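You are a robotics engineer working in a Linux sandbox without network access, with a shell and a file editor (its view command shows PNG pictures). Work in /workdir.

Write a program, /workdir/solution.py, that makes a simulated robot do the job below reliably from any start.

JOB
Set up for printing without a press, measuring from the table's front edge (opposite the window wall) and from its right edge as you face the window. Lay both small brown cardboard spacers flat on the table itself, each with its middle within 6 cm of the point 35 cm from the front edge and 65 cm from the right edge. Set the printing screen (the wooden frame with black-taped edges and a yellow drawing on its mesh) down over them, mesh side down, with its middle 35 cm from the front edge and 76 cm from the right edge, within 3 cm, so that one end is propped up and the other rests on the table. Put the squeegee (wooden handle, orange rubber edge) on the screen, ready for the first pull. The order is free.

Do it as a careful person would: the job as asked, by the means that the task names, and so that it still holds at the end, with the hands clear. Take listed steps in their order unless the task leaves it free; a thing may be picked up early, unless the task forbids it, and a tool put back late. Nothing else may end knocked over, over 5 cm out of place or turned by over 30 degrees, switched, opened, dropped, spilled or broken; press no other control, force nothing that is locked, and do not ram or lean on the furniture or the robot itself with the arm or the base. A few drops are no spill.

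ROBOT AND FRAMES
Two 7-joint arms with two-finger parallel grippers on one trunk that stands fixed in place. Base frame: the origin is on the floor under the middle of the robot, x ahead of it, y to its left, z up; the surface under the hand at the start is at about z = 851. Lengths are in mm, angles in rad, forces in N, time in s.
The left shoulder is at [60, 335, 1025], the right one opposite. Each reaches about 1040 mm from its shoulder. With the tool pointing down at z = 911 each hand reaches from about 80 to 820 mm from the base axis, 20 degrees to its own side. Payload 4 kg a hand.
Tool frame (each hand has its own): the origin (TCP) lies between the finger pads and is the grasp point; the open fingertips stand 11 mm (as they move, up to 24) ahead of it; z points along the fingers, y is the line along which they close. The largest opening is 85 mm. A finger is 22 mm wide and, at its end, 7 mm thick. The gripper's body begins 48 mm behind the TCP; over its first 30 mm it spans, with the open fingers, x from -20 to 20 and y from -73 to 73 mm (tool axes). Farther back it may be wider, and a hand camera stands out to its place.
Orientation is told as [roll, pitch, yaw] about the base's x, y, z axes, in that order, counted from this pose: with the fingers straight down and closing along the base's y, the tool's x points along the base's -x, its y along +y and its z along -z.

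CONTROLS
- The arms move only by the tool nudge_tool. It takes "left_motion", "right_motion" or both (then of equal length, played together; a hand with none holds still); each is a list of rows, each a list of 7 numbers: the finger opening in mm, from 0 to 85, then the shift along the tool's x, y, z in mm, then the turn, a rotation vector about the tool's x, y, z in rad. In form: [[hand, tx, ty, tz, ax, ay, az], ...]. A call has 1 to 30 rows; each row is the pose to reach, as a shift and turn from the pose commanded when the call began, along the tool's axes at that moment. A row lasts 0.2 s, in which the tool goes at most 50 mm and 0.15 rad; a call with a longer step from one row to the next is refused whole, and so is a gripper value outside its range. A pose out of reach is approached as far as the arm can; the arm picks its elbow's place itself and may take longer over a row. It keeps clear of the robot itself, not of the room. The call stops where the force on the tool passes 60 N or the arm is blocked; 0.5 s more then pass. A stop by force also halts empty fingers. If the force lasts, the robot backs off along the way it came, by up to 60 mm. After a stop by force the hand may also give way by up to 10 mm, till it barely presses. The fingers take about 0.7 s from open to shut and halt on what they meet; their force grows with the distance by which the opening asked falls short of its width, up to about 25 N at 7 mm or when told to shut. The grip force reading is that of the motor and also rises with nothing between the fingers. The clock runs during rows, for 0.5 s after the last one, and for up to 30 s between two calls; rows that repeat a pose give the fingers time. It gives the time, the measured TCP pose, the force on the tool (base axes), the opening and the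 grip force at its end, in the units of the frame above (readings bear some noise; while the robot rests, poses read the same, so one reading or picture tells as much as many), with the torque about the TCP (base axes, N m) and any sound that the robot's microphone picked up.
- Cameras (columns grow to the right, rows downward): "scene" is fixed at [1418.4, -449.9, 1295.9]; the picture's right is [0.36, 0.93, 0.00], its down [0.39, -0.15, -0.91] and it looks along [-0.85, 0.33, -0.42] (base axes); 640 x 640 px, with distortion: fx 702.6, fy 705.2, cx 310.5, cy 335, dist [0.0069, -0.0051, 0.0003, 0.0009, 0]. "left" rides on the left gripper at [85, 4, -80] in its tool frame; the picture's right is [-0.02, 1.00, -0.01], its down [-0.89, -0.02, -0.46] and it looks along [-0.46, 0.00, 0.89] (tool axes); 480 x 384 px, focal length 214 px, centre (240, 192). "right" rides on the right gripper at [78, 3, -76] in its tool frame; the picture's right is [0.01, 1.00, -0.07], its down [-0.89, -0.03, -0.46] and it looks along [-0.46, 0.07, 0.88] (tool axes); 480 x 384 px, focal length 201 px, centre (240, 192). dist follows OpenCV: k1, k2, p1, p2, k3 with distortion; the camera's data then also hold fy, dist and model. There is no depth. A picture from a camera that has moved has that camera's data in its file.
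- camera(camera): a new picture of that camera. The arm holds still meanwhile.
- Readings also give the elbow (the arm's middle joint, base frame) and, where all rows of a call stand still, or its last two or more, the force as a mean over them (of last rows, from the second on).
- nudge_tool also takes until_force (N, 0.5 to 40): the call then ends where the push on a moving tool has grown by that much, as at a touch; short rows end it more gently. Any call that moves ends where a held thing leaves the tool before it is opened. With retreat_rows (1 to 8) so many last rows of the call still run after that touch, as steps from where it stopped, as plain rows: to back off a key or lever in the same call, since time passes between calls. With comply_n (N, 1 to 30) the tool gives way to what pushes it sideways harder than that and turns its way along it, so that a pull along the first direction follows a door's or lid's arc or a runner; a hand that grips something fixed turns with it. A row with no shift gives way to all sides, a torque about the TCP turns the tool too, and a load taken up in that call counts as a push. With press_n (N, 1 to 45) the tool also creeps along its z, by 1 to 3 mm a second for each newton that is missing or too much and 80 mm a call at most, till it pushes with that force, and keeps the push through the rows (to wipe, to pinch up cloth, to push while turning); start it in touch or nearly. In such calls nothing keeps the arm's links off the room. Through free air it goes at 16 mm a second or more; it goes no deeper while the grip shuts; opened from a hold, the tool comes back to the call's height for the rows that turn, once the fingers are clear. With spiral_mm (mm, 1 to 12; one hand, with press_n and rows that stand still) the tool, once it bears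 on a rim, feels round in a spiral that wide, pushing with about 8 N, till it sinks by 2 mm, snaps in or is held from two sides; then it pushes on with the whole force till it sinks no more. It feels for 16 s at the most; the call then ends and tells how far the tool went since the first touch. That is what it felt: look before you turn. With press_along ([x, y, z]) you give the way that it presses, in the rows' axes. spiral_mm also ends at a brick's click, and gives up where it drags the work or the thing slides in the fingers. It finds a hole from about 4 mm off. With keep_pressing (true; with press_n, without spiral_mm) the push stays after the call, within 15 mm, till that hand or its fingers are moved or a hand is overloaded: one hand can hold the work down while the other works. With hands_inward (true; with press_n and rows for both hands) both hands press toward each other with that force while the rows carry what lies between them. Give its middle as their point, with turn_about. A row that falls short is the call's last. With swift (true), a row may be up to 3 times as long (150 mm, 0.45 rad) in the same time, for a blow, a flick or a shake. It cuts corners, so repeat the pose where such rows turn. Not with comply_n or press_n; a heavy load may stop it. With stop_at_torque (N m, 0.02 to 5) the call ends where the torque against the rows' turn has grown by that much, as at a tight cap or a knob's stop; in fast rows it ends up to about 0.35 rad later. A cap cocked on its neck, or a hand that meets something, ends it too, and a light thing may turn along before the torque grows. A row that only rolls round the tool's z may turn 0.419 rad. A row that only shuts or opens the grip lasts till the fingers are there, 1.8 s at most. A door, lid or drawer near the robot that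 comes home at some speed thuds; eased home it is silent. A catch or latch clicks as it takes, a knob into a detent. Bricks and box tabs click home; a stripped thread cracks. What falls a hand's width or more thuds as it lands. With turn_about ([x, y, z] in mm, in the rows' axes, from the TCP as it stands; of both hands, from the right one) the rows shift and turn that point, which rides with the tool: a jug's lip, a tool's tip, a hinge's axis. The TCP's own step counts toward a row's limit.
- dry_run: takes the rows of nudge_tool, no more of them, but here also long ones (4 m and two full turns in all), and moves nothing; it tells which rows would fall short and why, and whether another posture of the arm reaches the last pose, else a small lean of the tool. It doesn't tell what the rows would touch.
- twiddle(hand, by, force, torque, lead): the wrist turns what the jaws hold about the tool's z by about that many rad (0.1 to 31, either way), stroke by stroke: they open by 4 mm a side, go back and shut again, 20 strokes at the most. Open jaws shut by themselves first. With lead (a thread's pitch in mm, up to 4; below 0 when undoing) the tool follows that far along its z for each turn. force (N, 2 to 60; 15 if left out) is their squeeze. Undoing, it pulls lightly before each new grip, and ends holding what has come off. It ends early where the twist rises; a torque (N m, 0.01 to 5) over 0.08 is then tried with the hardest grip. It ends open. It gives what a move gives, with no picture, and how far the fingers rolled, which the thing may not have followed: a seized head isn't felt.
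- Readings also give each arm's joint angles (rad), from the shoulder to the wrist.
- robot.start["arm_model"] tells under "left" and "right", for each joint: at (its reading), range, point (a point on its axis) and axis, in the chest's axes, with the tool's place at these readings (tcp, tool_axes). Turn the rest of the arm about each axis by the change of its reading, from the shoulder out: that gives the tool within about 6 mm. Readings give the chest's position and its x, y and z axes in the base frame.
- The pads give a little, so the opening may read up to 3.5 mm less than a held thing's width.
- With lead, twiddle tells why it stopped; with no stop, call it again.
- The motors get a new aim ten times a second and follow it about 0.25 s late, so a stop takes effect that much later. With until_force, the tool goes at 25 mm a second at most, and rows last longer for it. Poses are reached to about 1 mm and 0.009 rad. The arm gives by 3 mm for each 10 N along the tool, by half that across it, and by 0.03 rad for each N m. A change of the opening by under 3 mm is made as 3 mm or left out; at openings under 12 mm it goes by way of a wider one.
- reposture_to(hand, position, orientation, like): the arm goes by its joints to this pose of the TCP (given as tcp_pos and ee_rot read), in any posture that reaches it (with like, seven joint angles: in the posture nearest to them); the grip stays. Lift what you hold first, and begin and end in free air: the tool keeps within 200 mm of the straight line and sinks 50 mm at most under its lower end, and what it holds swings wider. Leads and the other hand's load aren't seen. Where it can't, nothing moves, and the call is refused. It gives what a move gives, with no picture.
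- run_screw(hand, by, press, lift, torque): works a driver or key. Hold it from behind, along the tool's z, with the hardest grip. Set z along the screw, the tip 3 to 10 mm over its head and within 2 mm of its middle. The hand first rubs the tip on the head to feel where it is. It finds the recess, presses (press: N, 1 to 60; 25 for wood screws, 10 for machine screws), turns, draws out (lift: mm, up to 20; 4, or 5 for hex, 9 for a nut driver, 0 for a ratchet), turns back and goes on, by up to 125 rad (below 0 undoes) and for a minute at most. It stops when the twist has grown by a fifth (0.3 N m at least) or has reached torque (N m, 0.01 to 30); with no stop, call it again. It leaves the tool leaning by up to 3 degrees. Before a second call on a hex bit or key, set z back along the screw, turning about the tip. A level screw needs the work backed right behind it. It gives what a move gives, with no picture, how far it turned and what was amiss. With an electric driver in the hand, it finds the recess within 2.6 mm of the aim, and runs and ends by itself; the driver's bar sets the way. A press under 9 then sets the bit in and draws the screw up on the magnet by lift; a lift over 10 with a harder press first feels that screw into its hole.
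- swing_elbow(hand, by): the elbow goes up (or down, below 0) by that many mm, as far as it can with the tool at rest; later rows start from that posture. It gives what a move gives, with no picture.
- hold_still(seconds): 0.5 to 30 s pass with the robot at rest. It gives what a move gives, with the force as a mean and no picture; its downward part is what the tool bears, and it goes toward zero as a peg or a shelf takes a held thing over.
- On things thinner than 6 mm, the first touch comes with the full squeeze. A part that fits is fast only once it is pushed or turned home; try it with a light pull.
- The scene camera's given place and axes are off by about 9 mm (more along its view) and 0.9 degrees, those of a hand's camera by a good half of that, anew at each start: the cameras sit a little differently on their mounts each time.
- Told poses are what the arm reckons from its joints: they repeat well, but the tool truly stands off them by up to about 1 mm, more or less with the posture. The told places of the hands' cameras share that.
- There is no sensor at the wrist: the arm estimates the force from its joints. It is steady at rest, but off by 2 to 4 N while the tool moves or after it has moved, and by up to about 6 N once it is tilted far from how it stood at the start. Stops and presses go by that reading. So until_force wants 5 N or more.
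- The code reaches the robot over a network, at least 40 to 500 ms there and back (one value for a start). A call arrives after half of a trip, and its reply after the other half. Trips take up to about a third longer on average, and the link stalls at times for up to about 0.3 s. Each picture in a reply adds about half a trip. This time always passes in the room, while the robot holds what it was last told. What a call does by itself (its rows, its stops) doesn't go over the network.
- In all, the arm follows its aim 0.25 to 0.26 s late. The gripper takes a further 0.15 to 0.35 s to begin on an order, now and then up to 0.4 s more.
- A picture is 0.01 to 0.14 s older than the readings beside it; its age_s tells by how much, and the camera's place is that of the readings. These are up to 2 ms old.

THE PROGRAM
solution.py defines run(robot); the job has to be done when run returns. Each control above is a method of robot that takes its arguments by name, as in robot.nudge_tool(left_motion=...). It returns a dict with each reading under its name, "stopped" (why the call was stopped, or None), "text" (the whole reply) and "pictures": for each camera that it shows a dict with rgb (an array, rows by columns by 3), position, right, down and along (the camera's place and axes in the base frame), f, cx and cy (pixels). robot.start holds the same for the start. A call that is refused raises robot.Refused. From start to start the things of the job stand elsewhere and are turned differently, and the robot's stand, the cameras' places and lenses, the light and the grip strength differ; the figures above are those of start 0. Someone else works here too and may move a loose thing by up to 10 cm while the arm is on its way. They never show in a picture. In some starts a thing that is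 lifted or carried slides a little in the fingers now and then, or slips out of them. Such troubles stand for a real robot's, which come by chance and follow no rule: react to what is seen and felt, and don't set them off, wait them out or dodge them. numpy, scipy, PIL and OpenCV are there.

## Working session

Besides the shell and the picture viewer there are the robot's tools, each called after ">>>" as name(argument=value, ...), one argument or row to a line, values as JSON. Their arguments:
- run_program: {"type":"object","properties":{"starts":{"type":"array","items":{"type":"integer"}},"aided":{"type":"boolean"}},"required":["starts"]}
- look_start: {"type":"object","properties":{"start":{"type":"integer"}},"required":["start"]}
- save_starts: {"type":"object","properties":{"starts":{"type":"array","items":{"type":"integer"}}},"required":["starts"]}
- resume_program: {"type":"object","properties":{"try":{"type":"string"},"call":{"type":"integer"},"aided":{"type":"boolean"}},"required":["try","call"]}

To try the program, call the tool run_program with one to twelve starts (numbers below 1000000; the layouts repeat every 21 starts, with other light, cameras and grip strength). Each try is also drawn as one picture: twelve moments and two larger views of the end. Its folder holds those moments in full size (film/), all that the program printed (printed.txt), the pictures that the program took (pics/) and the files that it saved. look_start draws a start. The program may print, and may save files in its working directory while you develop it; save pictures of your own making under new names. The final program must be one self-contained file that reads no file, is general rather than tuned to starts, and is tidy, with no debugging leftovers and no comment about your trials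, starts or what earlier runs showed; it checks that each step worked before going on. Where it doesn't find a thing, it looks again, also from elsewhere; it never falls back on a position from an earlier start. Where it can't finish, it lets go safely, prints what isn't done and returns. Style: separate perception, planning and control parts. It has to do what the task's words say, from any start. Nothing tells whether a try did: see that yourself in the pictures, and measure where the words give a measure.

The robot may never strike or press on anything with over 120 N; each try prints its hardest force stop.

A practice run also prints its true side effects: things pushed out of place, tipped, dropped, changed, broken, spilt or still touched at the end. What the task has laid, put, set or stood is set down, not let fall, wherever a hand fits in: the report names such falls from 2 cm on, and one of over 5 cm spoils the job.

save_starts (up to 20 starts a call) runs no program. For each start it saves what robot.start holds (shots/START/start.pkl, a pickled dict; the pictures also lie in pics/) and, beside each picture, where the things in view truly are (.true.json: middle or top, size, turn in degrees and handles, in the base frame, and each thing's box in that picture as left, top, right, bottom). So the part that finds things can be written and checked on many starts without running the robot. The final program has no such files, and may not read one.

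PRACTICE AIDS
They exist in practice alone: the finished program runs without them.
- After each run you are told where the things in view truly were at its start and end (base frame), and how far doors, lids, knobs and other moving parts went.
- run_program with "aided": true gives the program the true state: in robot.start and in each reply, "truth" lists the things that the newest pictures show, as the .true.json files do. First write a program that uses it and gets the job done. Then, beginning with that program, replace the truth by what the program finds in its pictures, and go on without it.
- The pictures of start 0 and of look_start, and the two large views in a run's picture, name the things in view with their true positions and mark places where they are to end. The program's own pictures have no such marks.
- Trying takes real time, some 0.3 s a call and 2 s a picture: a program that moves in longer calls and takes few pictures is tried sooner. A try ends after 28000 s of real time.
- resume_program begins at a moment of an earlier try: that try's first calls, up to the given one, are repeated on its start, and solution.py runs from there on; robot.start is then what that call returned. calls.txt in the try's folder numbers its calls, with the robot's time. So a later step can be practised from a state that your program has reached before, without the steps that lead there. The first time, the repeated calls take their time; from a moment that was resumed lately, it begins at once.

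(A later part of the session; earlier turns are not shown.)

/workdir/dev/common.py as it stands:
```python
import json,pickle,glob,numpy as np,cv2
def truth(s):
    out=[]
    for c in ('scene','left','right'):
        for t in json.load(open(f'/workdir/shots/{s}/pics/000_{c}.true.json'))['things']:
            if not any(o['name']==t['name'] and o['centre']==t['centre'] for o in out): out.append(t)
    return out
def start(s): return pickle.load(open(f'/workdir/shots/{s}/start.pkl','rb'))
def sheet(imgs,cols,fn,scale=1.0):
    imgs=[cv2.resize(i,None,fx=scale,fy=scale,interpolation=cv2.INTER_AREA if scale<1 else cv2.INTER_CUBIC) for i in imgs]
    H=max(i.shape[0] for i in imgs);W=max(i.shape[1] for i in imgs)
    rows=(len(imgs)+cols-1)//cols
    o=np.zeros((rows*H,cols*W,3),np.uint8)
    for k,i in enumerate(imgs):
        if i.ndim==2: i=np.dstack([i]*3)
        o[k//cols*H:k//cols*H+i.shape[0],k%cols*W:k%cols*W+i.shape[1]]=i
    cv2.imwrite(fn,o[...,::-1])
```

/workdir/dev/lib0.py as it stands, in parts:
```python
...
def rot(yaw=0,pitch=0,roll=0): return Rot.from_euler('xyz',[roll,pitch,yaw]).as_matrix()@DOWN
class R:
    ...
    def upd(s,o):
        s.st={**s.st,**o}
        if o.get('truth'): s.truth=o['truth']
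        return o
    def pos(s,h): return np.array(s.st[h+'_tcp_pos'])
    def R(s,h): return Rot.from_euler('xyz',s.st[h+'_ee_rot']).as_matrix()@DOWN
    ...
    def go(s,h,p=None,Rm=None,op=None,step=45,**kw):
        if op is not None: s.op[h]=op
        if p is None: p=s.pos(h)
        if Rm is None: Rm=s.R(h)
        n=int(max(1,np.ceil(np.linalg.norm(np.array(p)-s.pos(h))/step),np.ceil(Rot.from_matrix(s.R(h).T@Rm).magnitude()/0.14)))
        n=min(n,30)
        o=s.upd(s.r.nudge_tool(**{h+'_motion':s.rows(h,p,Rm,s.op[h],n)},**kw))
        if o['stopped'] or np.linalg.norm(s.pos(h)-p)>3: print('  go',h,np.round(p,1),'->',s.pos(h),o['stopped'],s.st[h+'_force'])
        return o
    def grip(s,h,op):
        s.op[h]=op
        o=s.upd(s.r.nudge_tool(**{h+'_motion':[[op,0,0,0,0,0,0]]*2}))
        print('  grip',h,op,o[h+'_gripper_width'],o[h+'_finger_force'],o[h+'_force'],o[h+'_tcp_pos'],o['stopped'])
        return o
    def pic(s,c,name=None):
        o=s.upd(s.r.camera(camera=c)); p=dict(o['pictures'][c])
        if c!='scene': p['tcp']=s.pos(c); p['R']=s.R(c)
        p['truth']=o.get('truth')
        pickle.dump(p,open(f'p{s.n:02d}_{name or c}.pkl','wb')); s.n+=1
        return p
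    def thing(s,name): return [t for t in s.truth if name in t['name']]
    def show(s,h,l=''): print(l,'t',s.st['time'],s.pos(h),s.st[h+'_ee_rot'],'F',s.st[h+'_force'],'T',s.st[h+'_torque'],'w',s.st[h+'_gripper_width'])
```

View /workdir/dev/v.png

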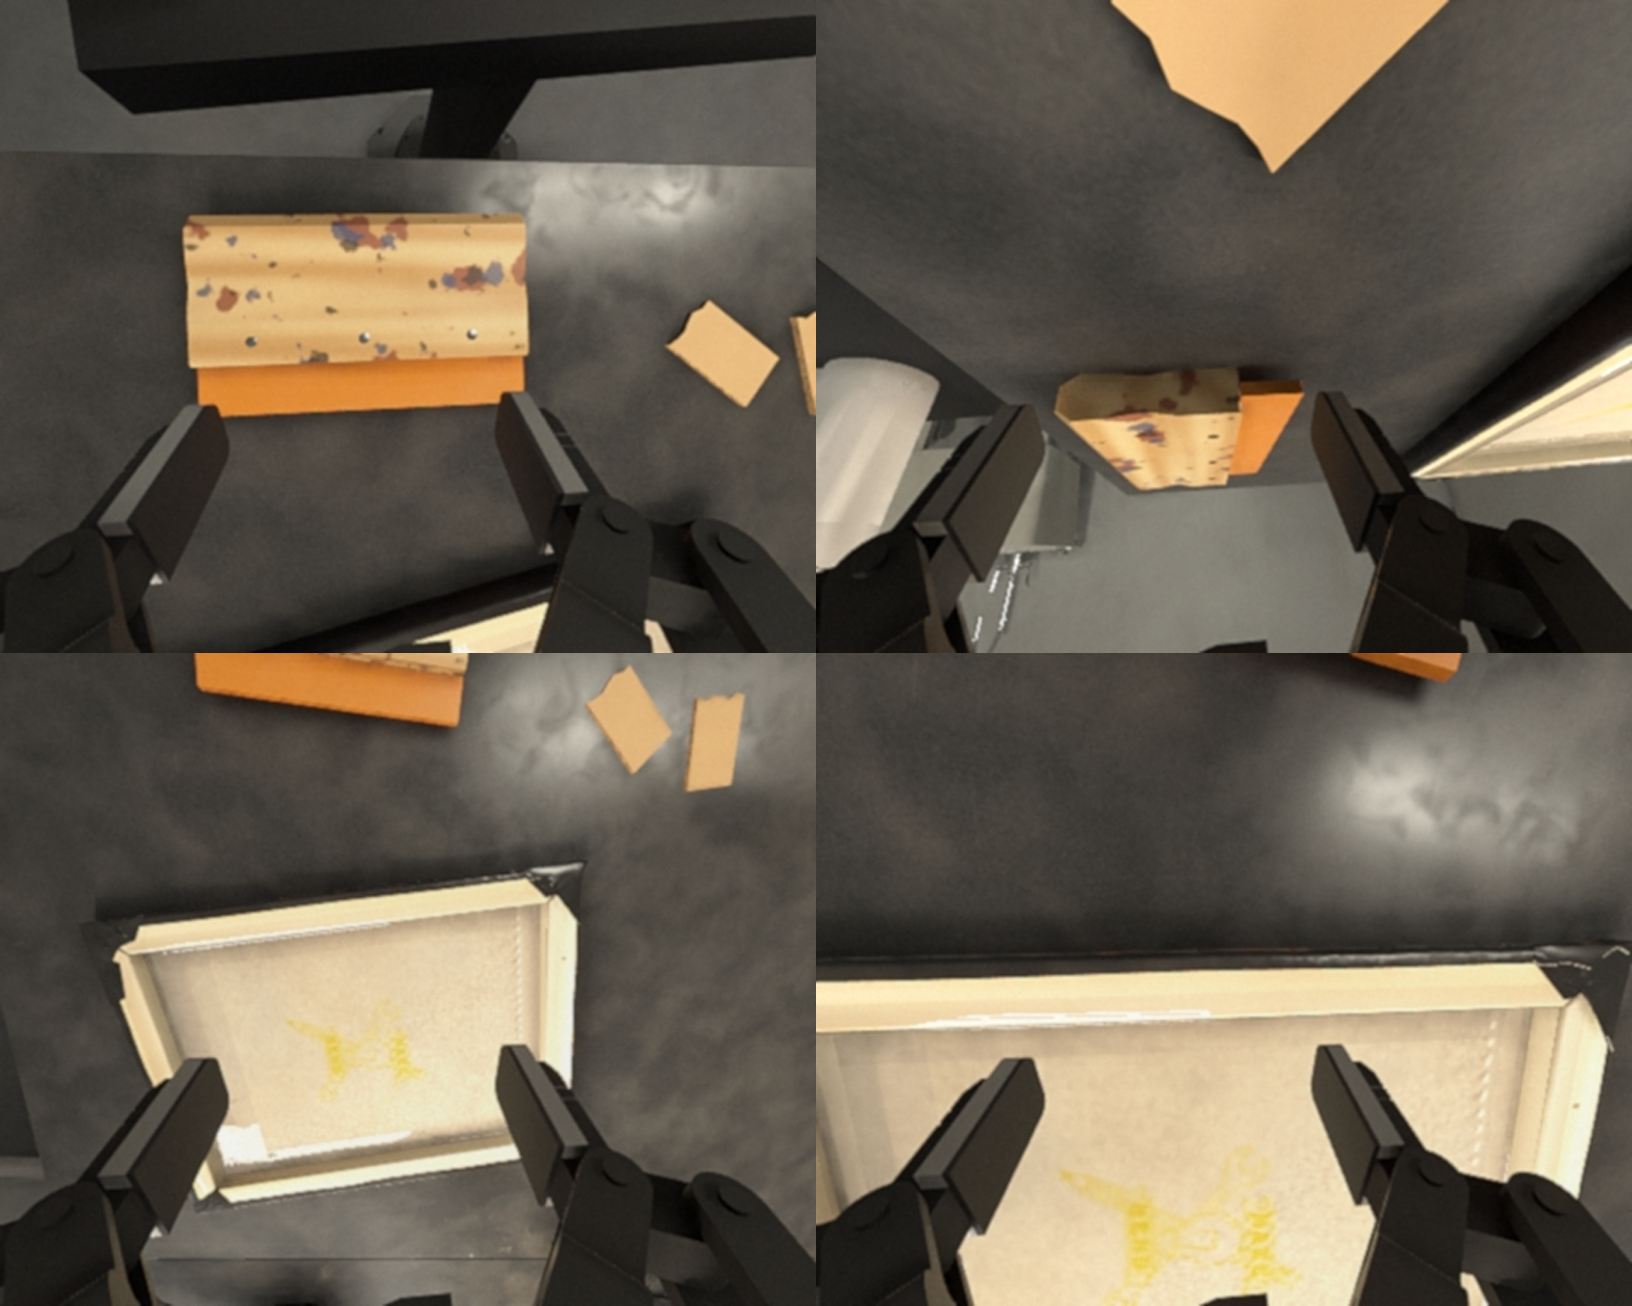

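```bash
cd /workdir/dev; cat >> common.py <<'E'
def proj(p,P):
    d=np.asarray(P,float)-p['position']; z=d@p['along']; x=d@p['right']/z; y=d@p['down']/z
    return np.stack([p['cx']+p['f']*x,p['cy']+p.get('fy',p['f'])*y],-1)
def rect(p,c,yaw,z,hw,hh,res):
    a,b=np.meshgrid(np.arange(-hw,hw+1e-6,res),np.arange(-hh,hh+1e-6,res))
    e=np.array([np.cos(yaw),np.sin(yaw)]);n=np.array([e[1],-e[0]])
    P=np.dstack([c[0]+a*e[0]+b*n[0],c[1]+a*e[1]+b*n[1],a*0+z])
    uv=proj(p,P).astype(np.float32)-0.5
    return cv2.remap(p['rgb'],uv[...,0],uv[...,1],cv2.INTER_CUBIC)
def grid(im,hw,hh,res,step):
    im=im.copy()
    for k in range(-int(hw//step),int(hw//step)+1):
        x=int((k*step+hw)/res); im[::3,min(x,im.shape[1]-1)]=(0,255,255) if k%5 else (255,0,0)
    for k in range(-int(hh//step),int(hh//step)+1):
        y=int((k*step+hh)/res); im[min(y,im.shape[0]-1),::3]=(0,255,255) if k%5 else (255,0,0)
    return im
def L(f): return pickle.load(open(f,'rb'))
E
python3 -c "
from common import *
d='../runs/004_start0/'
a=grid(rect(L(d+'p00_sqtop.pkl'),(401,-244),np.radians(84),873,110,70,0.3),110,70,.3,10)
b=grid(rect(L(d+'p03_sctop.pkl'),(735,-239),np.radians(96),869,230,180,0.6),230,180,.6,10)
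b=(255*(b/255.)**0.7).astype(np.uint8)
sheet([a,b],2,'v.png')"
```

```text
(no output)
```

View /workdir/dev/v.png

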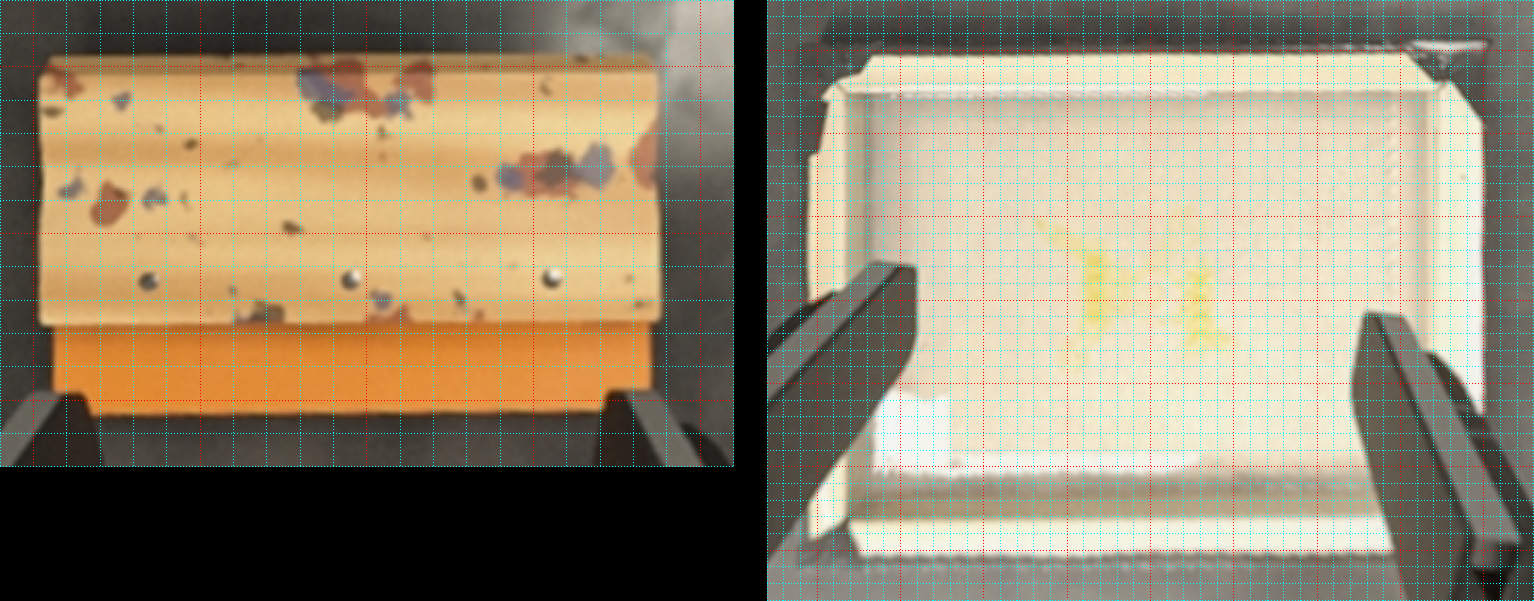

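```bash
cd /workdir/dev; cat > e2.py <<'E'
def tr(r,name):
    o=r.upd(r.r.hold_still(seconds=0.5))
    print('   truth',[(t['centre'],t['yaw'],t['tilt'],t['foot_top_z']) for t in r.thing(name)])
def run(robot):
    r=R(robot)
    sq=r.thing('squeegee')[0]; sc=r.thing('screen')[0]; sp=r.thing('spacer'); zt=851
    h='left'
    s=sp[1]; c=np.array(s['centre']); a=np.radians((s['yaw']-90+30)%180-30)
    r.go(h,[c[0],c[1],zt+60],rot(a),op=48); 
    r.go(h,[c[0],c[1],zt+24.2],rot(a),step=10); r.show(h)
    r.grip(h,36); tr(r,'spacer')
    r.go(h,[c[0],c[1],zt+45],rot(a),step=10); tr(r,'spacer'); r.show(h); r.pic(h,'spheld'); r.pic('scene')
    r.go(h,[600,200,zt+45],rot(np.pi/2)); tr(r,'spacer'); r.show(h)
    r.go(h,[600,200,zt+24.2],rot(np.pi/2),step=5); r.grip(h,48); r.go(h,[500,300,zt+200]); tr(r,'spacer')
    h='right'
    for tilt in (0,0.06,0.12):
        r.pic('scene')
        sq=r.thing('squeegee')[0]
        c=np.array(sq['centre']); a=np.radians(sq['yaw']-90); e=np.array([np.cos(a),np.sin(a),0])
        Rm=rot(a-np.pi/2,0,tilt)   # tool y along e
        print('tool y',Rm[:,1],e)
        mid=c-e*13.5; mid[2]=zt+15.2-np.sin(tilt)*42.5
        p=mid-Rm[:,2]*13.2
        r.go(h,p-Rm[:,2]*50,Rm,op=85); r.go(h,p-Rm[:,2]*20,Rm)
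        r.go(h,p,Rm,step=3,until_force=7); r.show(h,'down'); tr(r,'squeegee')
        r.grip(h,60); tr(r,'squeegee')
        r.go(h,p+[0,0,15],Rm,step=4); tr(r,'squeegee'); r.show(h,'lift'); r.pic(h,'sqheld')
        r.go(h,p+[0,60,15],Rm,step=30);r.go(h,p+[0,0,15],Rm,step=30); r.upd(r.r.hold_still(seconds=5)); tr(r,'squeegee'); r.show(h,'lift')
        r.go(h,p,Rm,step=3,until_force=6); r.grip(h,85); r.go(h,p-Rm[:,2]*80,Rm)
    r.pic('scene')
    s=np.array(sc['centre']); b=np.radians(sc['yaw']+90)
    ex=np.array([np.cos(b),np.sin(b),0]); q=s-ex*141.5; Rm=rot(b-np.pi/2)
    r.go(h,[q[0],q[1],zt+90],Rm,op=50); r.go(h,[q[0],q[1],zt+27.5],Rm,step=8); tr(r,'screen');r.show(h,'down')
    r.grip(h,0); tr(r,'screen'); r.show(h,'grip')
    for dz in (5,10,20,35):
        r.go(h,[q[0],q[1],zt+27.5+dz],Rm,step=4); tr(r,'screen'); r.show(h,f'lift {dz}')
    r.pic(h,'scheld'); r.pic('scene')
    r.upd(r.r.hold_still(seconds=8)); tr(r,'screen'); r.show(h,'held')
    r.go(h,[q[0],q[1]+80,zt+62.5],Rm,step=20); tr(r,'screen'); r.show(h,'moved')
    r.go(h,[q[0],q[1]+80,zt+27.5],Rm,step=4); r.grip(h,50); r.go(h,[q[0],q[1]+80,zt+127.5],Rm);tr(r,'screen')
E
cat lib0.py e2.py > ../solution.py; python3 -c "
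from common import *
seen=set()
for s in range(40):
    T=truth(s)
    tb=[t for t in T if 'table' in t['name']][0]
    a=np.radians(tb['yaw']+90); ex=np.array([np.cos(a),np.sin(a)]); ey=np.array([-np.sin(a),np.cos(a)])
    c=np.array(tb['centre'][:2])-665*ex-766*ey
    for t in T:
        if 'paper' in t['name']:
            print(s,s%21,sorted([(int((np.array(k[:2])-c)@ey),int((np.array(k[:2])-c)@ex),int(k[2]-tb['foot_top_z'][1])) for k in t['corners']]))
"
```

```text
1 1 [(943, 308, 43), (945, 475, 12), (1245, 291, 13), (1247, 459, 37)]
2 2 [(945, 309, 43), (946, 475, 12), (1247, 293, 13), (1248, 461, 37)]
8 8 [(946, 477, 12), (947, 310, 43), (1249, 296, 13), (1249, 464, 37)]
9 9 [(946, 309, 43), (946, 476, 12), (1248, 295, 13), (1248, 463, 37)]
12 12 [(945, 309, 43), (946, 475, 11), (1247, 294, 13), (1248, 461, 37)]
22 1 [(943, 308, 43), (945, 475, 12), (1245, 291, 13), (1247, 459, 37)]
23 2 [(945, 309, 43), (946, 475, 12), (1247, 293, 13), (1248, 461, 37)]
28 7 [(943, 307, 43), (944, 474, 12), (1244, 290, 13), (1247, 458, 37)]
```

>>> run_program(
  starts=[0],
  aided=true,
)

```text
start 0: the program ran to its end; ended at 131 s after 89 calls; force stops 0; side effects: none; picture: runs/005_start0/film.png
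truly, at the start (base frame, mm): cardboard spacer middle [455.0, -21.0, 853.0], turned 136.0 degrees; work table middle [1026.0, 175.0, 426.0], turned -97.0 degrees; cardboard spacer middle [470.0, 52.0, 853.0], turned 96.0 degrees; printing screen middle [735.0, -239.0, 860.0], turned -84.0 degrees; squeegee middle [401.0, -244.0, 862.0], turned 84.0 degrees
truly, at the end (base frame, mm): cardboard spacer middle [455.0, -21.0, 853.0], turned 136.0 degrees; work table middle [1026.0, 175.0, 426.0], turned -97.0 degrees; cardboard spacer middle [472.0, 49.0, 853.0], turned 96.0 degrees; printing screen middle [734.0, -159.0, 860.0], turned -84.0 degrees; squeegee middle [403.0, -244.0, 862.0], turned 84.0 degrees
4.1] [0.127, 0.005, -1.677] F [-0.5, -0.9, 2.2] T [0.05, -0.14, -0.07] w 85.2
   truth [([402.0, -244.0, 862.0], 84.0, 0, [851.0, 873.0])]
  grip right 60 80.0 24.6 [-1.1, -1.0, 2.0] [387.0, -243.0, 874.5] None
   truth [([402.0, -244.0, 862.0], 84.0, 0, [851.0, 873.0])]
   truth [([402.0, -244.0, 877.0], 84.0, 1, [865.0, 889.0])]
lift t 79.5 [ 387.3 -242.6  889.1] [0.117, -0.002, -1.677] F [0.9, -1.2, -2.0] T [0.19, 0.14, 0.03] w 80.0
   truth [([402.0, -243.0, 878.0], 84.0, 1, [865.0, 890.0])]
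lift t 88.8 [ 386.9 -242.2  889.7] [0.122, -0.005, -1.676] F [-1.0, -0.1, -0.7] T [0.14, 0.02, 0.07] w 80.0
  go right [ 387.  -242.4  874.2] -> [ 387.4 -242.6  874.5] stopped in row 6 (right hand): the force on the tool changed by as much as was asked; the commanded pose now lies on the row's line, as far along as the tool got [-1.1, -0.3, 3.0]
  grip right 85 85.2 0.1 [-0.6, -0.7, 2.1] [387.4, -242.6, 874.5] None
   truth [([735.0, -239.0, 860.0], -84.0, 0, [851.0, 869.0])]
down t 98.8 [ 594.3 -253.5  879.2] [-0.003, 0.004, -1.466] F [-1.3, -1.1, 1.0] T [0.26, -0.14, -0.01] w 50.5
  grip right 0 28.8 24.3 [-1.1, -1.6, 1.1] [594.4, -253.8, 879.1] None
   truth [([733.0, -239.0, 860.0], -84.0, 0, [851.0, 869.0])]
grip t 101.6 [ 594.5 -253.8  879.1] [0.002, 0.0, -1.466] F [-1.9, -1.8, 1.8] T [0.08, -0.04, 0.03] w 28.8
   truth [([733.0, -238.0, 863.0], -84.0, 1, [851.0, 874.0])]
lift 5 t 103.8 [ 594.1 -253.   883.2] [-0.007, 0.0, -1.466] F [-0.5, -2.2, -1.7] T [0.18, 0.09, -0.08] w 28.8
   truth [([733.0, -240.0, 865.0], -84.0, 2, [851.0, 878.0])]
lift 10 t 106.0 [ 594.4 -255.   887.6] [-0.003, 0.003, -1.464] F [0.1, -0.3, -3.6] T [0.06, 0.08, -0.19] w 28.8
   truth [([732.0, -239.0, 876.0], -84.0, 2, [862.0, 891.0])]
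lift 20 t 108.6 [ 593.8 -253.4  899.3] [0.007, -0.002, -1.466] F [0.2, -0.5, -2.2] T [-0.03, 0.44, 0.09] w 28.8
   truth [([733.0, -239.0, 890.0], -84.0, 2, [876.0, 905.0])]
lift 35 t 111.2 [ 593.9 -254.1  913.3] [0.007, -0.002, -1.466] F [0.1, -0.6, -3.8] T [-0.11, 0.44, -0.15] w 28.8
   truth [([733.0, -239.0, 890.0], -84.0, 2, [876.0, 905.0])]
held t 121.5 [ 593.9 -254.1  913.4] [0.007, -0.002, -1.466] F [0.2, -0.6, -3.9] T [-0.12, 0.45, -0.14] w 28.8
   truth [([733.0, -159.0, 889.0], -84.0, 2, [873.0, 904.0])]
moved t 124.2 [ 594.9 -173.4  913.6] [-0.003, 0.005, -1.468] F [0.9, -0.6, -1.5] T [0.11, 0.53, 0.09] w 28.8
  grip right 50 50.5 0.0 [1.3, -1.6, 2.4] [594.4, -173.6, 878.7] None
   truth [([734.0, -159.0, 860.0], -84.0, 0, [851.0, 869.0])]
```

```bash
cd /workdir/runs; cat $(ls -d *_start* | tail -1)/printed.txt | sed 's/\.0\b//g' | cut -c1-200
```

```text
 t 3.3 [470.7  52.2 875.2] [-0.003, 0.002, 0.112] F [-0.5, -0.2, 1.4] T [0.06, -0.17, 0.06] w 48.4
  grip left 36 38.1 18.4 [-0.8, -0.2, 1.7] [470.7, 52.3, 875.7] None
   truth [([455, -21, 853], 136, 0, [851, 855]), ([470, 52, 853], 96, 0, [851, 855])]
  go left [470.  52. 896.] -> [470.3  52.6 880.5] stopped in row 1 (left hand): the held thing left the tool; the commanded pose is now the measured one [-1.3, -2.1, 0.5]
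   truth [([455, -21, 853], 136, 0, [851, 855]), ([472, 49, 853], 96, 0, [851, 855])]
 t 8.1 [470.3  52.6 880.6] [-0.003, 0.004, 0.112] F [-1.1, -2.2, 0.3] T [0.33, -0.17, 0.07] w 36.3
   truth [([455, -21, 853], 136, 0, [851, 855]), ([472, 49, 853], 96, 0, [851, 855])]
 t 12.5 [600.  200.1 896.1] [0.002, 0, 1.573] F [-1.7, -3.3, 1.2] T [0.32, -0.22, 0.16] w 36.3
  grip left 48 48.4 0.1 [-1.1, -2.1, 0.7] [600.4, 199.9, 874.6] None
   truth [([455, -21, 853], 136, 0, [851, 855]), ([472, 49, 853], 96, 0, [851, 855])]
tool y [ 0.9945219  -0.10452846  0.        ] [ 0.9945219  -0.10452846  0.        ]
down t 25 [ 387.9 -242.9  879.5] [0.006, 0.005, -1.676] F [-0.3, -0.9, 1] T [0.16, -0.05, -0.1] w 85.2
   truth [([401, -244, 862], 84, 0, [851, 873])]
  grip right 60 79 24.8 [-1, -1, 3] [387.9, -242.9, 879.6] None
   truth [([402, -244, 862], 84, 0, [851, 873])]
   truth [([401, -244, 877], 84, 0, [865, 889])]
lift t 31.5 [ 387.1 -242.5  894.6] [0.002, -0.003, -1.675] F [-0.3, -1.7, -1.9] T [0.18, -0.04, 0.08] w 79
   truth [([401, -245, 877], 84, 0, [865, 889])]
lift t 41 [ 387.5 -242.9  894.4] [-0.002, -0.002, -1.679] F [0.4, 0.8, -0.4] T [-0.06, 0.14, 0.1] w 78.7
  grip right 85 85.2 0.2 [0.7, 0.5, 1.3] [387.5, -242.4, 878.9] None
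tool y [ 0.99273229 -0.10434037  0.05996401] [ 0.9945219  -0.10452846  0.        ]
down t 49.3 [ 388.6 -242.4  877.1] [0.061, 0.002, -1.672] F [-0.4, -1.5, 2.8] T [0.18, -0.05, -0.07] w 85.2
   truth [([402, -244, 862], 84, 0, [851, 873])]
  grip right 60 79 25 [-0.4, -1.5, 2.4] [388.5, -242.4, 877.6] None
   truth [([403, -244, 862], 84, 0, [851, 873])]
   truth [([402, -244, 877], 84, 0, [865, 888])]
lift t 55.6 [ 387.1 -242.6  891.7] [0.066, -0.002, -1.67] F [0.4, -1.1, -0.8] T [0.26, 0.15, -0.2] w 79
   truth [([402, -244, 877], 84, 0, [865, 888])]
lift t 64.9 [ 387.7 -242.6  891.9] [0.058, -0.002, -1.681] F [-0.3, -1.6, -1.8] T [0.18, 0.02, -0.18] w 79
  grip right 85 85.2 0.1 [-0.9, -0.5, 1.9] [387.4, -242.2, 876.8] None
tool y [ 0.98736993 -0.10377676  0.11971221] [ 0.9945219  -0.10452846  0.        ]
down t 73.2 [ 387.  -243.1  874.1] [0.127, 0.005, -1.677] F [-0.5, -0.9, 2.2] T [0.05, -0.14, -0.07] w 85.2
   truth [([402, -244, 862], 84, 0, [851, 873])]
  grip right 60 80 24.6 [-1.1, -1, 2] [387, -243, 874.5] None
   truth [([402, -244, 862], 84, 0, [851, 873])]
   truth [([402, -244, 877], 84, 1, [865, 889])]
lift t 79.5 [ 387.3 -242.6  889.1] [0.117, -0.002, -1.677] F [0.9, -1.2, -2] T [0.19, 0.14, 0.03] w 80
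   truth [([402, -243, 878], 84, 1, [865, 890])]
lift t 88.8 [ 386.9 -242.2  889.7] [0.122, -0.005, -1.676] F [-1, -0.1, -0.7] T [0.14, 0.02, 0.07] w 80
  go right [ 387.  -242.4  874.2] -> [ 387.4 -242.6  874.5] stopped in row 6 (right hand): the force on the tool changed by as much as was asked; the commanded pose now lies on the row's line, as far 
  grip right 85 85.2 0.1 [-0.6, -0.7, 2.1] [387.4, -242.6, 874.5] None
   truth [([735, -239, 860], -84, 0, [851, 869])]
down t 98.8 [ 594.3 -253.5  879.2] [-0.003, 0.004, -1.466] F [-1.3, -1.1, 1] T [0.26, -0.14, -0.01] w 50.5
  grip right 0 28.8 24.3 [-1.1, -1.6, 1.1] [594.4, -253.8, 879.1] None
   truth [([733, -239, 860], -84, 0, [851, 869])]
grip t 101.6 [ 594.5 -253.8  879.1] [0.002, 0, -1.466] F [-1.9, -1.8, 1.8] T [0.08, -0.04, 0.03] w 28.8
   truth [([733, -238, 863], -84, 1, [851, 874])]
lift 5 t 103.8 [ 594.1 -253.   883.2] [-0.007, 0, -1.466] F [-0.5, -2.2, -1.7] T [0.18, 0.09, -0.08] w 28.8
   truth [([733, -240, 865], -84, 2, [851, 878])]
lift 10 t 106 [ 594.4 -255.   887.6] [-0.003, 0.003, -1.464] F [0.1, -0.3, -3.6] T [0.06, 0.08, -0.19] w 28.8
   truth [([732, -239, 876], -84, 2, [862, 891])]
lift 20 t 108.6 [ 593.8 -253.4  899.3] [0.007, -0.002, -1.466] F [0.2, -0.5, -2.2] T [-0.03, 0.44, 0.09] w 28.8
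   truth [([733, -239, 890], -84, 2, [876, 905])]
lift 35 t 111.2 [ 593.9 -254.1  913.3] [0.007, -0.002, -1.466] F [0.1, -0.6, -3.8] T [-0.11, 0.44, -0.15] w 28.8
   truth [([733, -239, 890], -84, 2, [876, 905])]
held t 121.5 [ 593.9 -254.1  913.4] [0.007, -0.002, -1.466] F [0.2, -0.6, -3.9] T [-0.12, 0.45, -0.14] w 28.8
   truth [([733, -159, 889], -84, 2, [873, 904])]
moved t 124.2 [ 594.9 -173.4  913.6] [-0.003, 0.005, -1.468] F [0.9, -0.6, -1.5] T [0.11, 0.53, 0.09] w 28.8
  grip right 50 50.5 0 [1.3, -1.6, 2.4] [594.4, -173.6, 878.7] None
   truth [([734, -159, 860], -84, 0, [851, 869])]
```

```bash
cd /workdir/dev; sed -i "s/o\['stopped'\],s.st\[h+'_force'\])/(o['stopped'] or '')[:75],s.st[h+'_force'])/" lib0.py; cat > e3.py <<'E'
def tr(r,name):
    o=r.upd(r.r.hold_still(seconds=0.5))
    t=max(r.thing(name),key=lambda t:t['centre'][1])
    print('   truth',(t['centre'],t['yaw'],t['tilt'],t['foot_top_z']),o['left_gripper_width'],o['left_finger_force'])
    return t
def run(robot):
    r=R(robot); zt=851
    h='left'
    for dz,op in ((0,36),(0,33),(-0.7,36),(-0.7,33),(0.6,33),(0.6,36),(1.2,33)):
        print('=====',dz,op)
        s=tr(r,'spacer'); c=np.array(s['centre']); a=np.radians((s['yaw']-90+30)%180-30)
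        r.go(h,[c[0],c[1],zt+45],rot(a),op=46); 
        r.go(h,[c[0],c[1],zt+15],rot(a),step=2,until_force=5); z=r.pos(h)[2]
        r.upd(r.r.nudge_tool(left_motion=[[46,0,0,-(1.1+dz),0,0,0]]))
        r.grip(h,op)
        r.go(h,[c[0],c[1],zt+40],rot(a),step=4); tr(r,'spacer')
        r.go(h,[c[0]+100,c[1]+100,zt+40],rot(a+1)); r.go(h,[c[0],c[1],zt+40],rot(a)); tr(r,'spacer')
        r.go(h,[c[0],c[1],z+1.1+max(dz,0)],rot(a),step=5); r.grip(h,46); r.go(h,[c[0],c[1],zt+50])
E
cat lib0.py e3.py > ../solution.py
```

```text
(no output)
```

>>> run_program(
  starts=[0],
  aided=true,
)

```text
start 0: the program ran to its end; ended at 142 s after 91 calls; force stops 0; side effects: none; picture: runs/006_start0/film.png
truly, at the start (base frame, mm): cardboard spacer middle [455.0, -21.0, 853.0], turned 136.0 degrees; work table middle [1026.0, 175.0, 426.0], turned -97.0 degrees; cardboard spacer middle [470.0, 52.0, 853.0], turned 96.0 degrees; printing screen middle [735.0, -239.0, 860.0], turned -84.0 degrees; squeegee middle [401.0, -244.0, 862.0], turned 84.0 degrees
truly, at the end (base frame, mm): cardboard spacer middle [455.0, -21.0, 853.0], turned 136.0 degrees; work table middle [1026.0, 175.0, 426.0], turned -97.0 degrees; cardboard spacer middle [474.0, 55.0, 853.0], turned 99.0 degrees; printing screen middle [735.0, -239.0, 860.0], turned -84.0 degrees; squeegee middle [401.0, -244.0, 862.0], turned 84.0 degrees
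.0, -0.9, 5.6] [469.4, 51.3, 874.0] None
   truth ([469.0, 52.0, 869.0], 96.0, 0, [867.0, 871.0]) 38.1 18.3
   truth ([470.0, 52.0, 871.0], 96.0, 0, [869.0, 873.0]) 38.1 18.7
  grip left 46 45.9 0.1 [-0.4, -3.3, 0.9] [468.8, 51.3, 873.0] None
===== -0.7 33
   truth ([469.0, 51.0, 853.0], 96.0, 0, [851.0, 855.0]) 45.9 0.1
  go left [469.  51. 866.] -> [468.8  50.9 872.6] stopped in row 15 (left hand): the force on the tool changed by as much as  [-1.1, -0.1, 1.4]
  grip left 33 38.1 19.1 [-0.4, -0.5, 3.8] [469.1, 50.8, 874.2] None
   truth ([469.0, 51.0, 869.0], 96.0, 0, [867.0, 871.0]) 38.1 19.2
   truth ([469.0, 51.0, 870.0], 96.0, 0, [868.0, 872.0]) 38.1 18.9
  grip left 46 45.9 0.0 [0.1, -1.2, 1.5] [468.2, 51.0, 874.1] None
===== 0.6 33
   truth ([468.0, 51.0, 853.0], 96.0, 0, [851.0, 855.0]) 45.9 0.1
  go left [468.  51. 866.] -> [468.   50.9 872.9] stopped in row 14 (left hand): the force on the tool changed by as much as  [-0.5, -2.1, 3.6]
  grip left 33 38.1 18.6 [-0.4, -2.3, 2.5] [467.8, 50.8, 874.4] None
   truth ([469.0, 51.0, 870.0], 96.0, 1, [868.0, 872.0]) 38.1 18.5
  go left [468.  51. 891.] -> [467.6  50.6 890.6] stopped in row 8 (left hand): the held thing left the tool; the commanded p [1.2, -0.4, -0.1]
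   truth ([473.0, 55.0, 853.0], 99.0, 0, [851.0, 855.0]) 32.5 0.1
  go left [468.   51.  874.6] -> [467.9  50.4 878.3]  [-1.9, -2.0, 8.3]
  grip left 46 45.6 0.2 [-0.4, -2.3, 1.1] [467.8, 50.3, 878.4] None
  go left [468.  51. 901.] -> [468.5  52.3 897.4]  [-0.4, 0.0, 0.8]
===== 0.6 36
   truth ([473.0, 55.0, 853.0], 99.0, 0, [851.0, 855.0]) 45.6 0.0
  go left [473.  55. 866.] -> [472.9  55.  873. ] stopped in row 15 (left hand): the force on the tool changed by as much as  [-1.9, -1.7, 3.1]
  grip left 36 38.1 18.4 [-1.7, -2.0, 0.6] [473.0, 54.5, 874.0] None
   truth ([473.0, 55.0, 871.0], 99.0, 0, [868.0, 873.0]) 38.1 18.5
   truth ([473.0, 55.0, 871.0], 99.0, 0, [869.0, 873.0]) 38.1 17.9
  grip left 46 45.9 0.0 [-0.3, -1.2, 1.2] [473.4, 55.2, 874.9] None
===== 1.2 33
   truth ([474.0, 55.0, 853.0], 99.0, 0, [851.0, 855.0]) 45.9 0.1
  go left [474.  55. 866.] -> [473.3  55.1 872.9] stopped in row 14 (left hand): the force on the tool changed by as much as  [-0.2, -0.4, 2.6]
  grip left 33 38.1 18.8 [0.5, -0.7, 0.5] [473.8, 55.5, 875.4] None
   truth ([474.0, 55.0, 868.0], 99.0, 0, [866.0, 870.0]) 38.1 18.2
   truth ([474.0, 55.0, 868.0], 99.0, 0, [866.0, 870.0]) 38.1 18.5
  grip left 46 45.9 0.0 [0.7, -1.4, 3.0] [474.0, 55.3, 875.5] None
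```

```bash
cd /workdir/runs; cat $(ls -d *_start* | tail -1)/printed.txt | sed 's/\.0\b//g' | cut -c1-130 | head -28
```

```text
===== 0 36
   truth ([470, 52, 853], 96, 0, [851, 855]) 85.2 0.1
  go left [470.  52. 866.] -> [470.5  51.9 872.6] stopped in row 14 (left hand): the force on the tool changed by as much as  [0.1
  grip left 36 38.1 17.8 [-1, -1.7, 2.5] [470.5, 52.4, 874.3] None
   truth ([470, 52, 870], 96, 0, [868, 872]) 38.1 18.3
   truth ([470, 52, 870], 96, 0, [868, 872]) 38.1 18
  grip left 46 46.5 0.1 [-0.2, 0.3, 1.6] [469.9, 51.9, 874] None
===== 0 33
   truth ([470, 52, 853], 96, 0, [851, 855]) 45.9 0.1
  go left [470.  52. 866.] -> [470.6  52.  872.9] stopped in row 14 (left hand): the force on the tool changed by as much as  [0.5
  grip left 33 38.1 18.1 [0.6, -0.2, -0.5] [469.8, 51.9, 874.1] None
   truth ([470, 52, 870], 96, 0, [868, 872]) 38.1 19.1
   truth ([470, 51, 871], 96, 1, [869, 874]) 38.1 18.9
  grip left 46 45.9 0 [-0.2, -1.5, 1.1] [469.4, 52.2, 872.9] None
===== -0.7 36
   truth ([469, 52, 853], 96, 0, [851, 855]) 45.9 0.1
  go left [469.  52. 866.] -> [469.1  51.4 872.9] stopped in row 13 (left hand): the force on the tool changed by as much as  [-1.
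  grip left 36 38.1 18.4 [-1, -0.9, 5.6] [469.4, 51.3, 874] None
   truth ([469, 52, 869], 96, 0, [867, 871]) 38.1 18.3
   truth ([470, 52, 871], 96, 0, [869, 873]) 38.1 18.7
  grip left 46 45.9 0.1 [-0.4, -3.3, 0.9] [468.8, 51.3, 873] None
===== -0.7 33
   truth ([469, 51, 853], 96, 0, [851, 855]) 45.9 0.1
  go left [469.  51. 866.] -> [468.8  50.9 872.6] stopped in row 15 (left hand): the force on the tool changed by as much as  [-1.
  grip left 33 38.1 19.1 [-0.4, -0.5, 3.8] [469.1, 50.8, 874.2] None
   truth ([469, 51, 869], 96, 0, [867, 871]) 38.1 19.2
   truth ([469, 51, 870], 96, 0, [868, 872]) 38.1 18.9
  grip left 46 45.9 0 [0.1, -1.2, 1.5] [468.2, 51, 874.1] None
```

```bash
cd /workdir/dev; mkdir -p src
cat > src/a_head.py <<'E'
"""Sets up a printing screen on two spacers and lays the squeegee on it.

Lengths are in mm and angles in rad. A place is (x, y, yaw) in the base frame.
Table coordinates are u (from the front edge) and v (from the right edge).
A hand pose is (x, y, z, roll, pitch, yaw), its yaw unwound along the wrist's travel.
"""
import itertools

import cv2
import numpy as np
from scipy import ndimage
from scipy.optimize import least_squares
from scipy.spatial.transform import Rotation

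TABLE_Z_GUESS = 851.0
SIDE = {"left": 1.0, "right": -1.0}
SHOULDER = {"left": np.array([60.0, 335.0, 1025.0]), "right": np.array([60.0, -335.0, 1025.0])}
FINGERS_DOWN = np.diag([-1.0, 1.0, -1.0])
WIDE_OPEN = 85.0


def wrap(angle, period=2 * np.pi):
    return (angle + period / 2) % period - period / 2


def tool_axes(pose):
    return Rotation.from_euler("xyz", pose[3:]).as_matrix() @ FINGERS_DOWN


def tip_length(opening):
    """How far the fingertips stand ahead of the TCP."""
    return float(np.interp(opening, [0, 20, 38, 45, 60, 72, 85], [24.5, 24.6, 23.4, 22.4, 19.3, 15.9, 11.4]))


def bearing(hand, point):
    return np.arctan2(point[1] - SHOULDER[hand][1], point[0] - SHOULDER[hand][0])

E
cat > src/arm0.py <<'E'

class Arm:
    ROW_MM, ROW_RAD, CALL_ROWS = 45.0, 0.135, 22

    def __init__(self, robot, hand):
        self.robot, self.hand = robot, hand
        self.reading = robot.start
        self.opening = WIDE_OPEN
        self.pose = self.measured()

    def read(self, name):
        return self.reading[f"{self.hand}_{name}"]

    def measured(self):
        pose = np.array([*self.read("tcp_pos"), *self.read("ee_rot")], float)
        by_wrist = bearing(self.hand, pose) + SIDE[self.hand] * (np.pi - self.read("joint angles")[6])
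        pose[5] = by_wrist + wrap(pose[5] - by_wrist)
        return pose

    def play(self, poses, **options):
        axes = tool_axes(self.pose)
        rows = [[self.opening, *(axes.T @ (p[:3] - self.pose[:3])),
                 *Rotation.from_matrix(axes.T @ tool_axes(p)).as_rotvec()] for p in poses]
        self.reading = self.robot.nudge_tool(**{f"{self.hand}_motion": np.array(rows).tolist()}, **options)
        now = self.measured()
        miss = now - poses[-1]
        arrived = not self.reading["stopped"] and np.linalg.norm(miss[:3]) < 4 and np.abs(miss[3:]).max() < 0.04
        self.pose = poses[-1] + 0.3 * miss if arrived else now
        if not arrived: print('  miss',self.hand,poses[-1].round(2),miss.round(2),self.reading['stopped'],self.read('joint angles'))
        return arrived

    def move(self, target, row_mm=ROW_MM, row_rad=ROW_RAD, **options):
        start, way = self.pose, np.asarray(target, float) - self.pose
        count = int(max(np.linalg.norm(way[:3]) / row_mm, np.abs(way[3:]).sum() / row_rad)) + 1
        poses = [start + way * k / count for k in range(1, count + 1)]
        poses.append(poses[-1])
        return all(self.play(poses[k:k + self.CALL_ROWS], **options) for k in range(0, len(poses), self.CALL_ROWS))

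    def set_fingers(self, opening):
        self.opening = opening
        self.play([self.pose] * 2)
        return self.read("gripper_width")
E
cat > e4.py <<'E'
import pickle
SURVEY={'right':[(400,-420,230,0.35,-0.4),(520,-470,190,0.25,-1.57),(640,-300,290,0.2,-2.4),(430,-330,220,0.0,-3.14),(420,-150,140,0.1,-1.6),(350,-100,220,0.2,0.0)],
        'left':[(400,380,230,0.35,0.3),(600,330,200,0.25,1.57),(620,150,290,0.2,2.4),(430,230,220,0.0,3.14),(450,150,140,0.1,1.6),(350,120,220,0.2,0.0)]}
def run(robot):
    arms={h:Arm(robot,h) for h in SIDE}; log=[]; T={}
    def note(o):
        for t in o.get('truth') or []: T[(t['name'],tuple(t['centre']))]=t
    note(robot.start)
    def pic(h,tag):
        a=arms[h]; o=robot.camera(camera=h); note(o)
        log.append(dict(hand=h,tag=tag,pic=o['pictures'][h],pose=a.measured(),opening=a.read('gripper_width'),truth=o.get('truth')))
    for h in SIDE:
        log.append(dict(hand=h,tag='survey',pic=robot.start['pictures'][h],pose=arms[h].measured(),opening=85,truth=robot.start['truth']))
    def park(h): arms[h].move([380,SIDE[h]*520,1130,0,0,SIDE[h]*1.2])
    park('right')
    for h in SIDE:
        for x,y,z,p,yaw in SURVEY[h]:
            arms[h].move([x,y,851+z,0,p,yaw]); pic(h,'survey')
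        park(h)
    things=list(T.values())
    zt=[t for t in things if 'table' in t['name']][0]['foot_top_z'][1]
    def yawfor(h,p,a,lo=0.3):
        s=SIDE[h]; b=bearing(h,p); return b+s*(lo+(s*(a-b)-lo)%np.pi)
    a=arms['left']
    for t in things:
        if 'spacer' in t['name']:
            c=t['centre']; y=yawfor('left',c,np.radians(t['yaw']+90)); a.opening=48
            a.move([c[0],c[1],zt+60,0,0,y]); pic('left','spacer')
    a.opening=85; park('left'); a=arms['right']
    t=[t for t in things if 'squee' in t['name']][0]; e=np.radians(t['yaw']-90); c=np.array(t['centre'][:2])-13.5*np.array([np.cos(e),np.sin(e)])
    y=yawfor('right',c,e+np.pi/2)
    a.move([c[0],c[1],zt+140,0,0.3,y]); pic('right','sqhigh')
    a.move([c[0],c[1],zt+65,0,0,y]); pic('right','squeegee')
    t=[t for t in things if 'screen' in t['name']][0]; e=np.radians(t['yaw']+90); c=np.array(t['centre'][:2])-140*np.array([np.cos(e),np.sin(e)])
    y=yawfor('right',c,e+np.pi/2)
    a.move([c[0]-20,c[1],zt+220,0,0.3,y]); pic('right','schigh')
    a.opening=60
    a.move([c[0],c[1],zt+70,0,0,y]); pic('right','screen')
    pickle.dump(log,open('log.pkl','wb'))
E
cat src/a_head.py src/arm0.py e4.py > ../solution.py; df -h /workdir | tail -1
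```

```text
/dev/vda        252G  1.6G   80G   2% /
```

>>> run_program(
  starts=[1,3],
  aided=true,
)

```text
start 1: the program ran to its end; ended at 78 s after 40 calls; force stops 0; side effects: none; picture: runs/007_start1/film.png
truly, at the start (base frame, mm): cardboard spacer middle [429.0, 101.0, 849.0], turned 115.0 degrees; work table middle [910.0, 323.0, 422.0], turned -89.0 degrees; cardboard spacer middle [428.0, 328.0, 849.0], turned -122.0 degrees; printing screen middle [757.0, -157.0, 856.0], turned -76.0 degrees; squeegee middle [459.0, -244.0, 858.0], turned -176.0 degrees; short tape strip middle [635.0, 583.0, 852.0], its own corners [[624.0, 638.0, 849.0], [622.0, 530.0, 863.0], [646.0, 529.0, 860.0], [648.0, 637.0, 849.0]], 100% lying open; long tape strip middle [575.0, 647.0, 855.0], its own corners [[543.0, 784.0, 858.0], [562.0, 510.0, 880.0], [609.0, 511.0, 871.0], [591.0, 786.0, 861.0]], 100% lying open; short tape strip middle [677.0, 584.0, 850.0], its own corners [[655.0, 636.0, 849.0], [676.0, 529.0, 858.0], [699.0, 533.0, 854.0], [679.0, 640.0, 849.0]], 100% lying open; release paper middle [622.0, 648.0, 856.0], its own corners [[528.0, 796.0, 860.0], [550.0, 494.0, 890.0], [717.0, 499.0, 859.0], [696.0, 801.0, 884.0]], 100% lying open
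truly, at the end (base frame, mm): cardboard spacer middle [429.0, 101.0, 849.0], turned 115.0 degrees; work table middle [910.0, 323.0, 422.0], turned -89.0 degrees; cardboard spacer middle [428.0, 328.0, 849.0], turned -122.0 degrees; printing screen middle [757.0, -157.0, 856.0], turned -76.0 degrees; squeegee middle [402.0, -313.0, 858.0], turned -176.0 degrees; long tape strip middle [575.0, 647.0, 855.0], its own corners [[543.0, 784.0, 858.0], [562.0, 510.0, 880.0], [609.0, 511.0, 871.0], [591.0, 786.0, 861.0]], 100% lying open; short tape strip middle [635.0, 583.0, 852.0], its own corners [[624.0, 638.0, 849.0], [622.0, 530.0, 863.0], [646.0, 529.0, 860.0], [648.0, 637.0, 849.0]], 100% lying open; release paper middle [622.0, 648.0, 856.0], its own corners [[528.0, 796.0, 860.0], [550.0, 494.0, 890.0], [717.0, 499.0, 859.0], [696.0, 801.0, 884.0]], 100% lying open; short tape strip middle [677.0, 584.0, 850.0], its own corners [[655.0, 636.0, 849.0], [676.0, 529.0, 858.0], [699.0, 533.0, 854.0], [679.0, 640.0, 849.0]], 100% lying open; short tape strip middle [627.0, 717.0, 851.0], its own corners [[607.0, 769.0, 858.0], [624.0, 661.0, 849.0], [647.0, 665.0, 849.0], [631.0, 772.0, 862.0]], 100% lying open; short tape strip middle [669.0, 718.0, 854.0], its own corners [[657.0, 772.0, 865.0], [657.0, 664.0, 848.0], [681.0, 663.0, 848.0], [681.0, 770.0, 869.0]], 100% lying open

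start 3: the program ran to its end; ended at 73 s after 40 calls; force stops 0; side effects: none; picture: runs/007_start3/film.png
truly, at the start (base frame, mm): cardboard spacer middle [517.0, 4.0, 847.0], turned -107.0 degrees; work table middle [978.0, 313.0, 420.0], turned -84.0 degrees; cardboard spacer middle [498.0, 132.0, 847.0], turned -171.0 degrees; printing screen middle [845.0, -151.0, 854.0], turned -72.0 degrees; squeegee middle [518.0, -168.0, 856.0], turned -82.0 degrees
truly, at the end (base frame, mm): cardboard spacer middle [517.0, 4.0, 847.0], turned -107.0 degrees; work table middle [978.0, 313.0, 420.0], turned -84.0 degrees; cardboard spacer middle [498.0, 132.0, 847.0], turned -171.0 degrees; printing screen middle [845.0, -151.0, 854.0], turned -72.0 degrees; squeegee middle [518.0, -168.0, 856.0], turned -82.0 degrees; pressure roller middle [1118.0, -152.0, 876.0], turned to 0.0 degrees (shut 0.0, open 360.0); tape gun middle [1165.0, -198.0, 877.0], turned -83.0 degrees
truly, parts that move: pressure roller turns from 0 (shut) to 360 (open) degrees: 0 at the start, 0 to 0 on the way, 0 at the end
  miss right [ 6.9185e+02 -1.9426e+02  1.0650e+03  0.0000e+00  3.0000e-01 -1.2600e+00] [-5.05 -0.04 -5.5   0.   -0.01 -0.01] None [0.086, 1.037, 0.138, 0.147, -0.442, 2.007, 1.686]
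```

```bash
cd /workdir/dev; python3 -c "
from common import *
f=sorted(glob.glob('../runs/*/log.pkl')); print(f)
l=L(f[0])
sheet([e['pic']['rgb'] for e in l],5,'v.png',0.7)"
```

```text
['../runs/007_start1/log.pkl', '../runs/007_start3/log.pkl']
```

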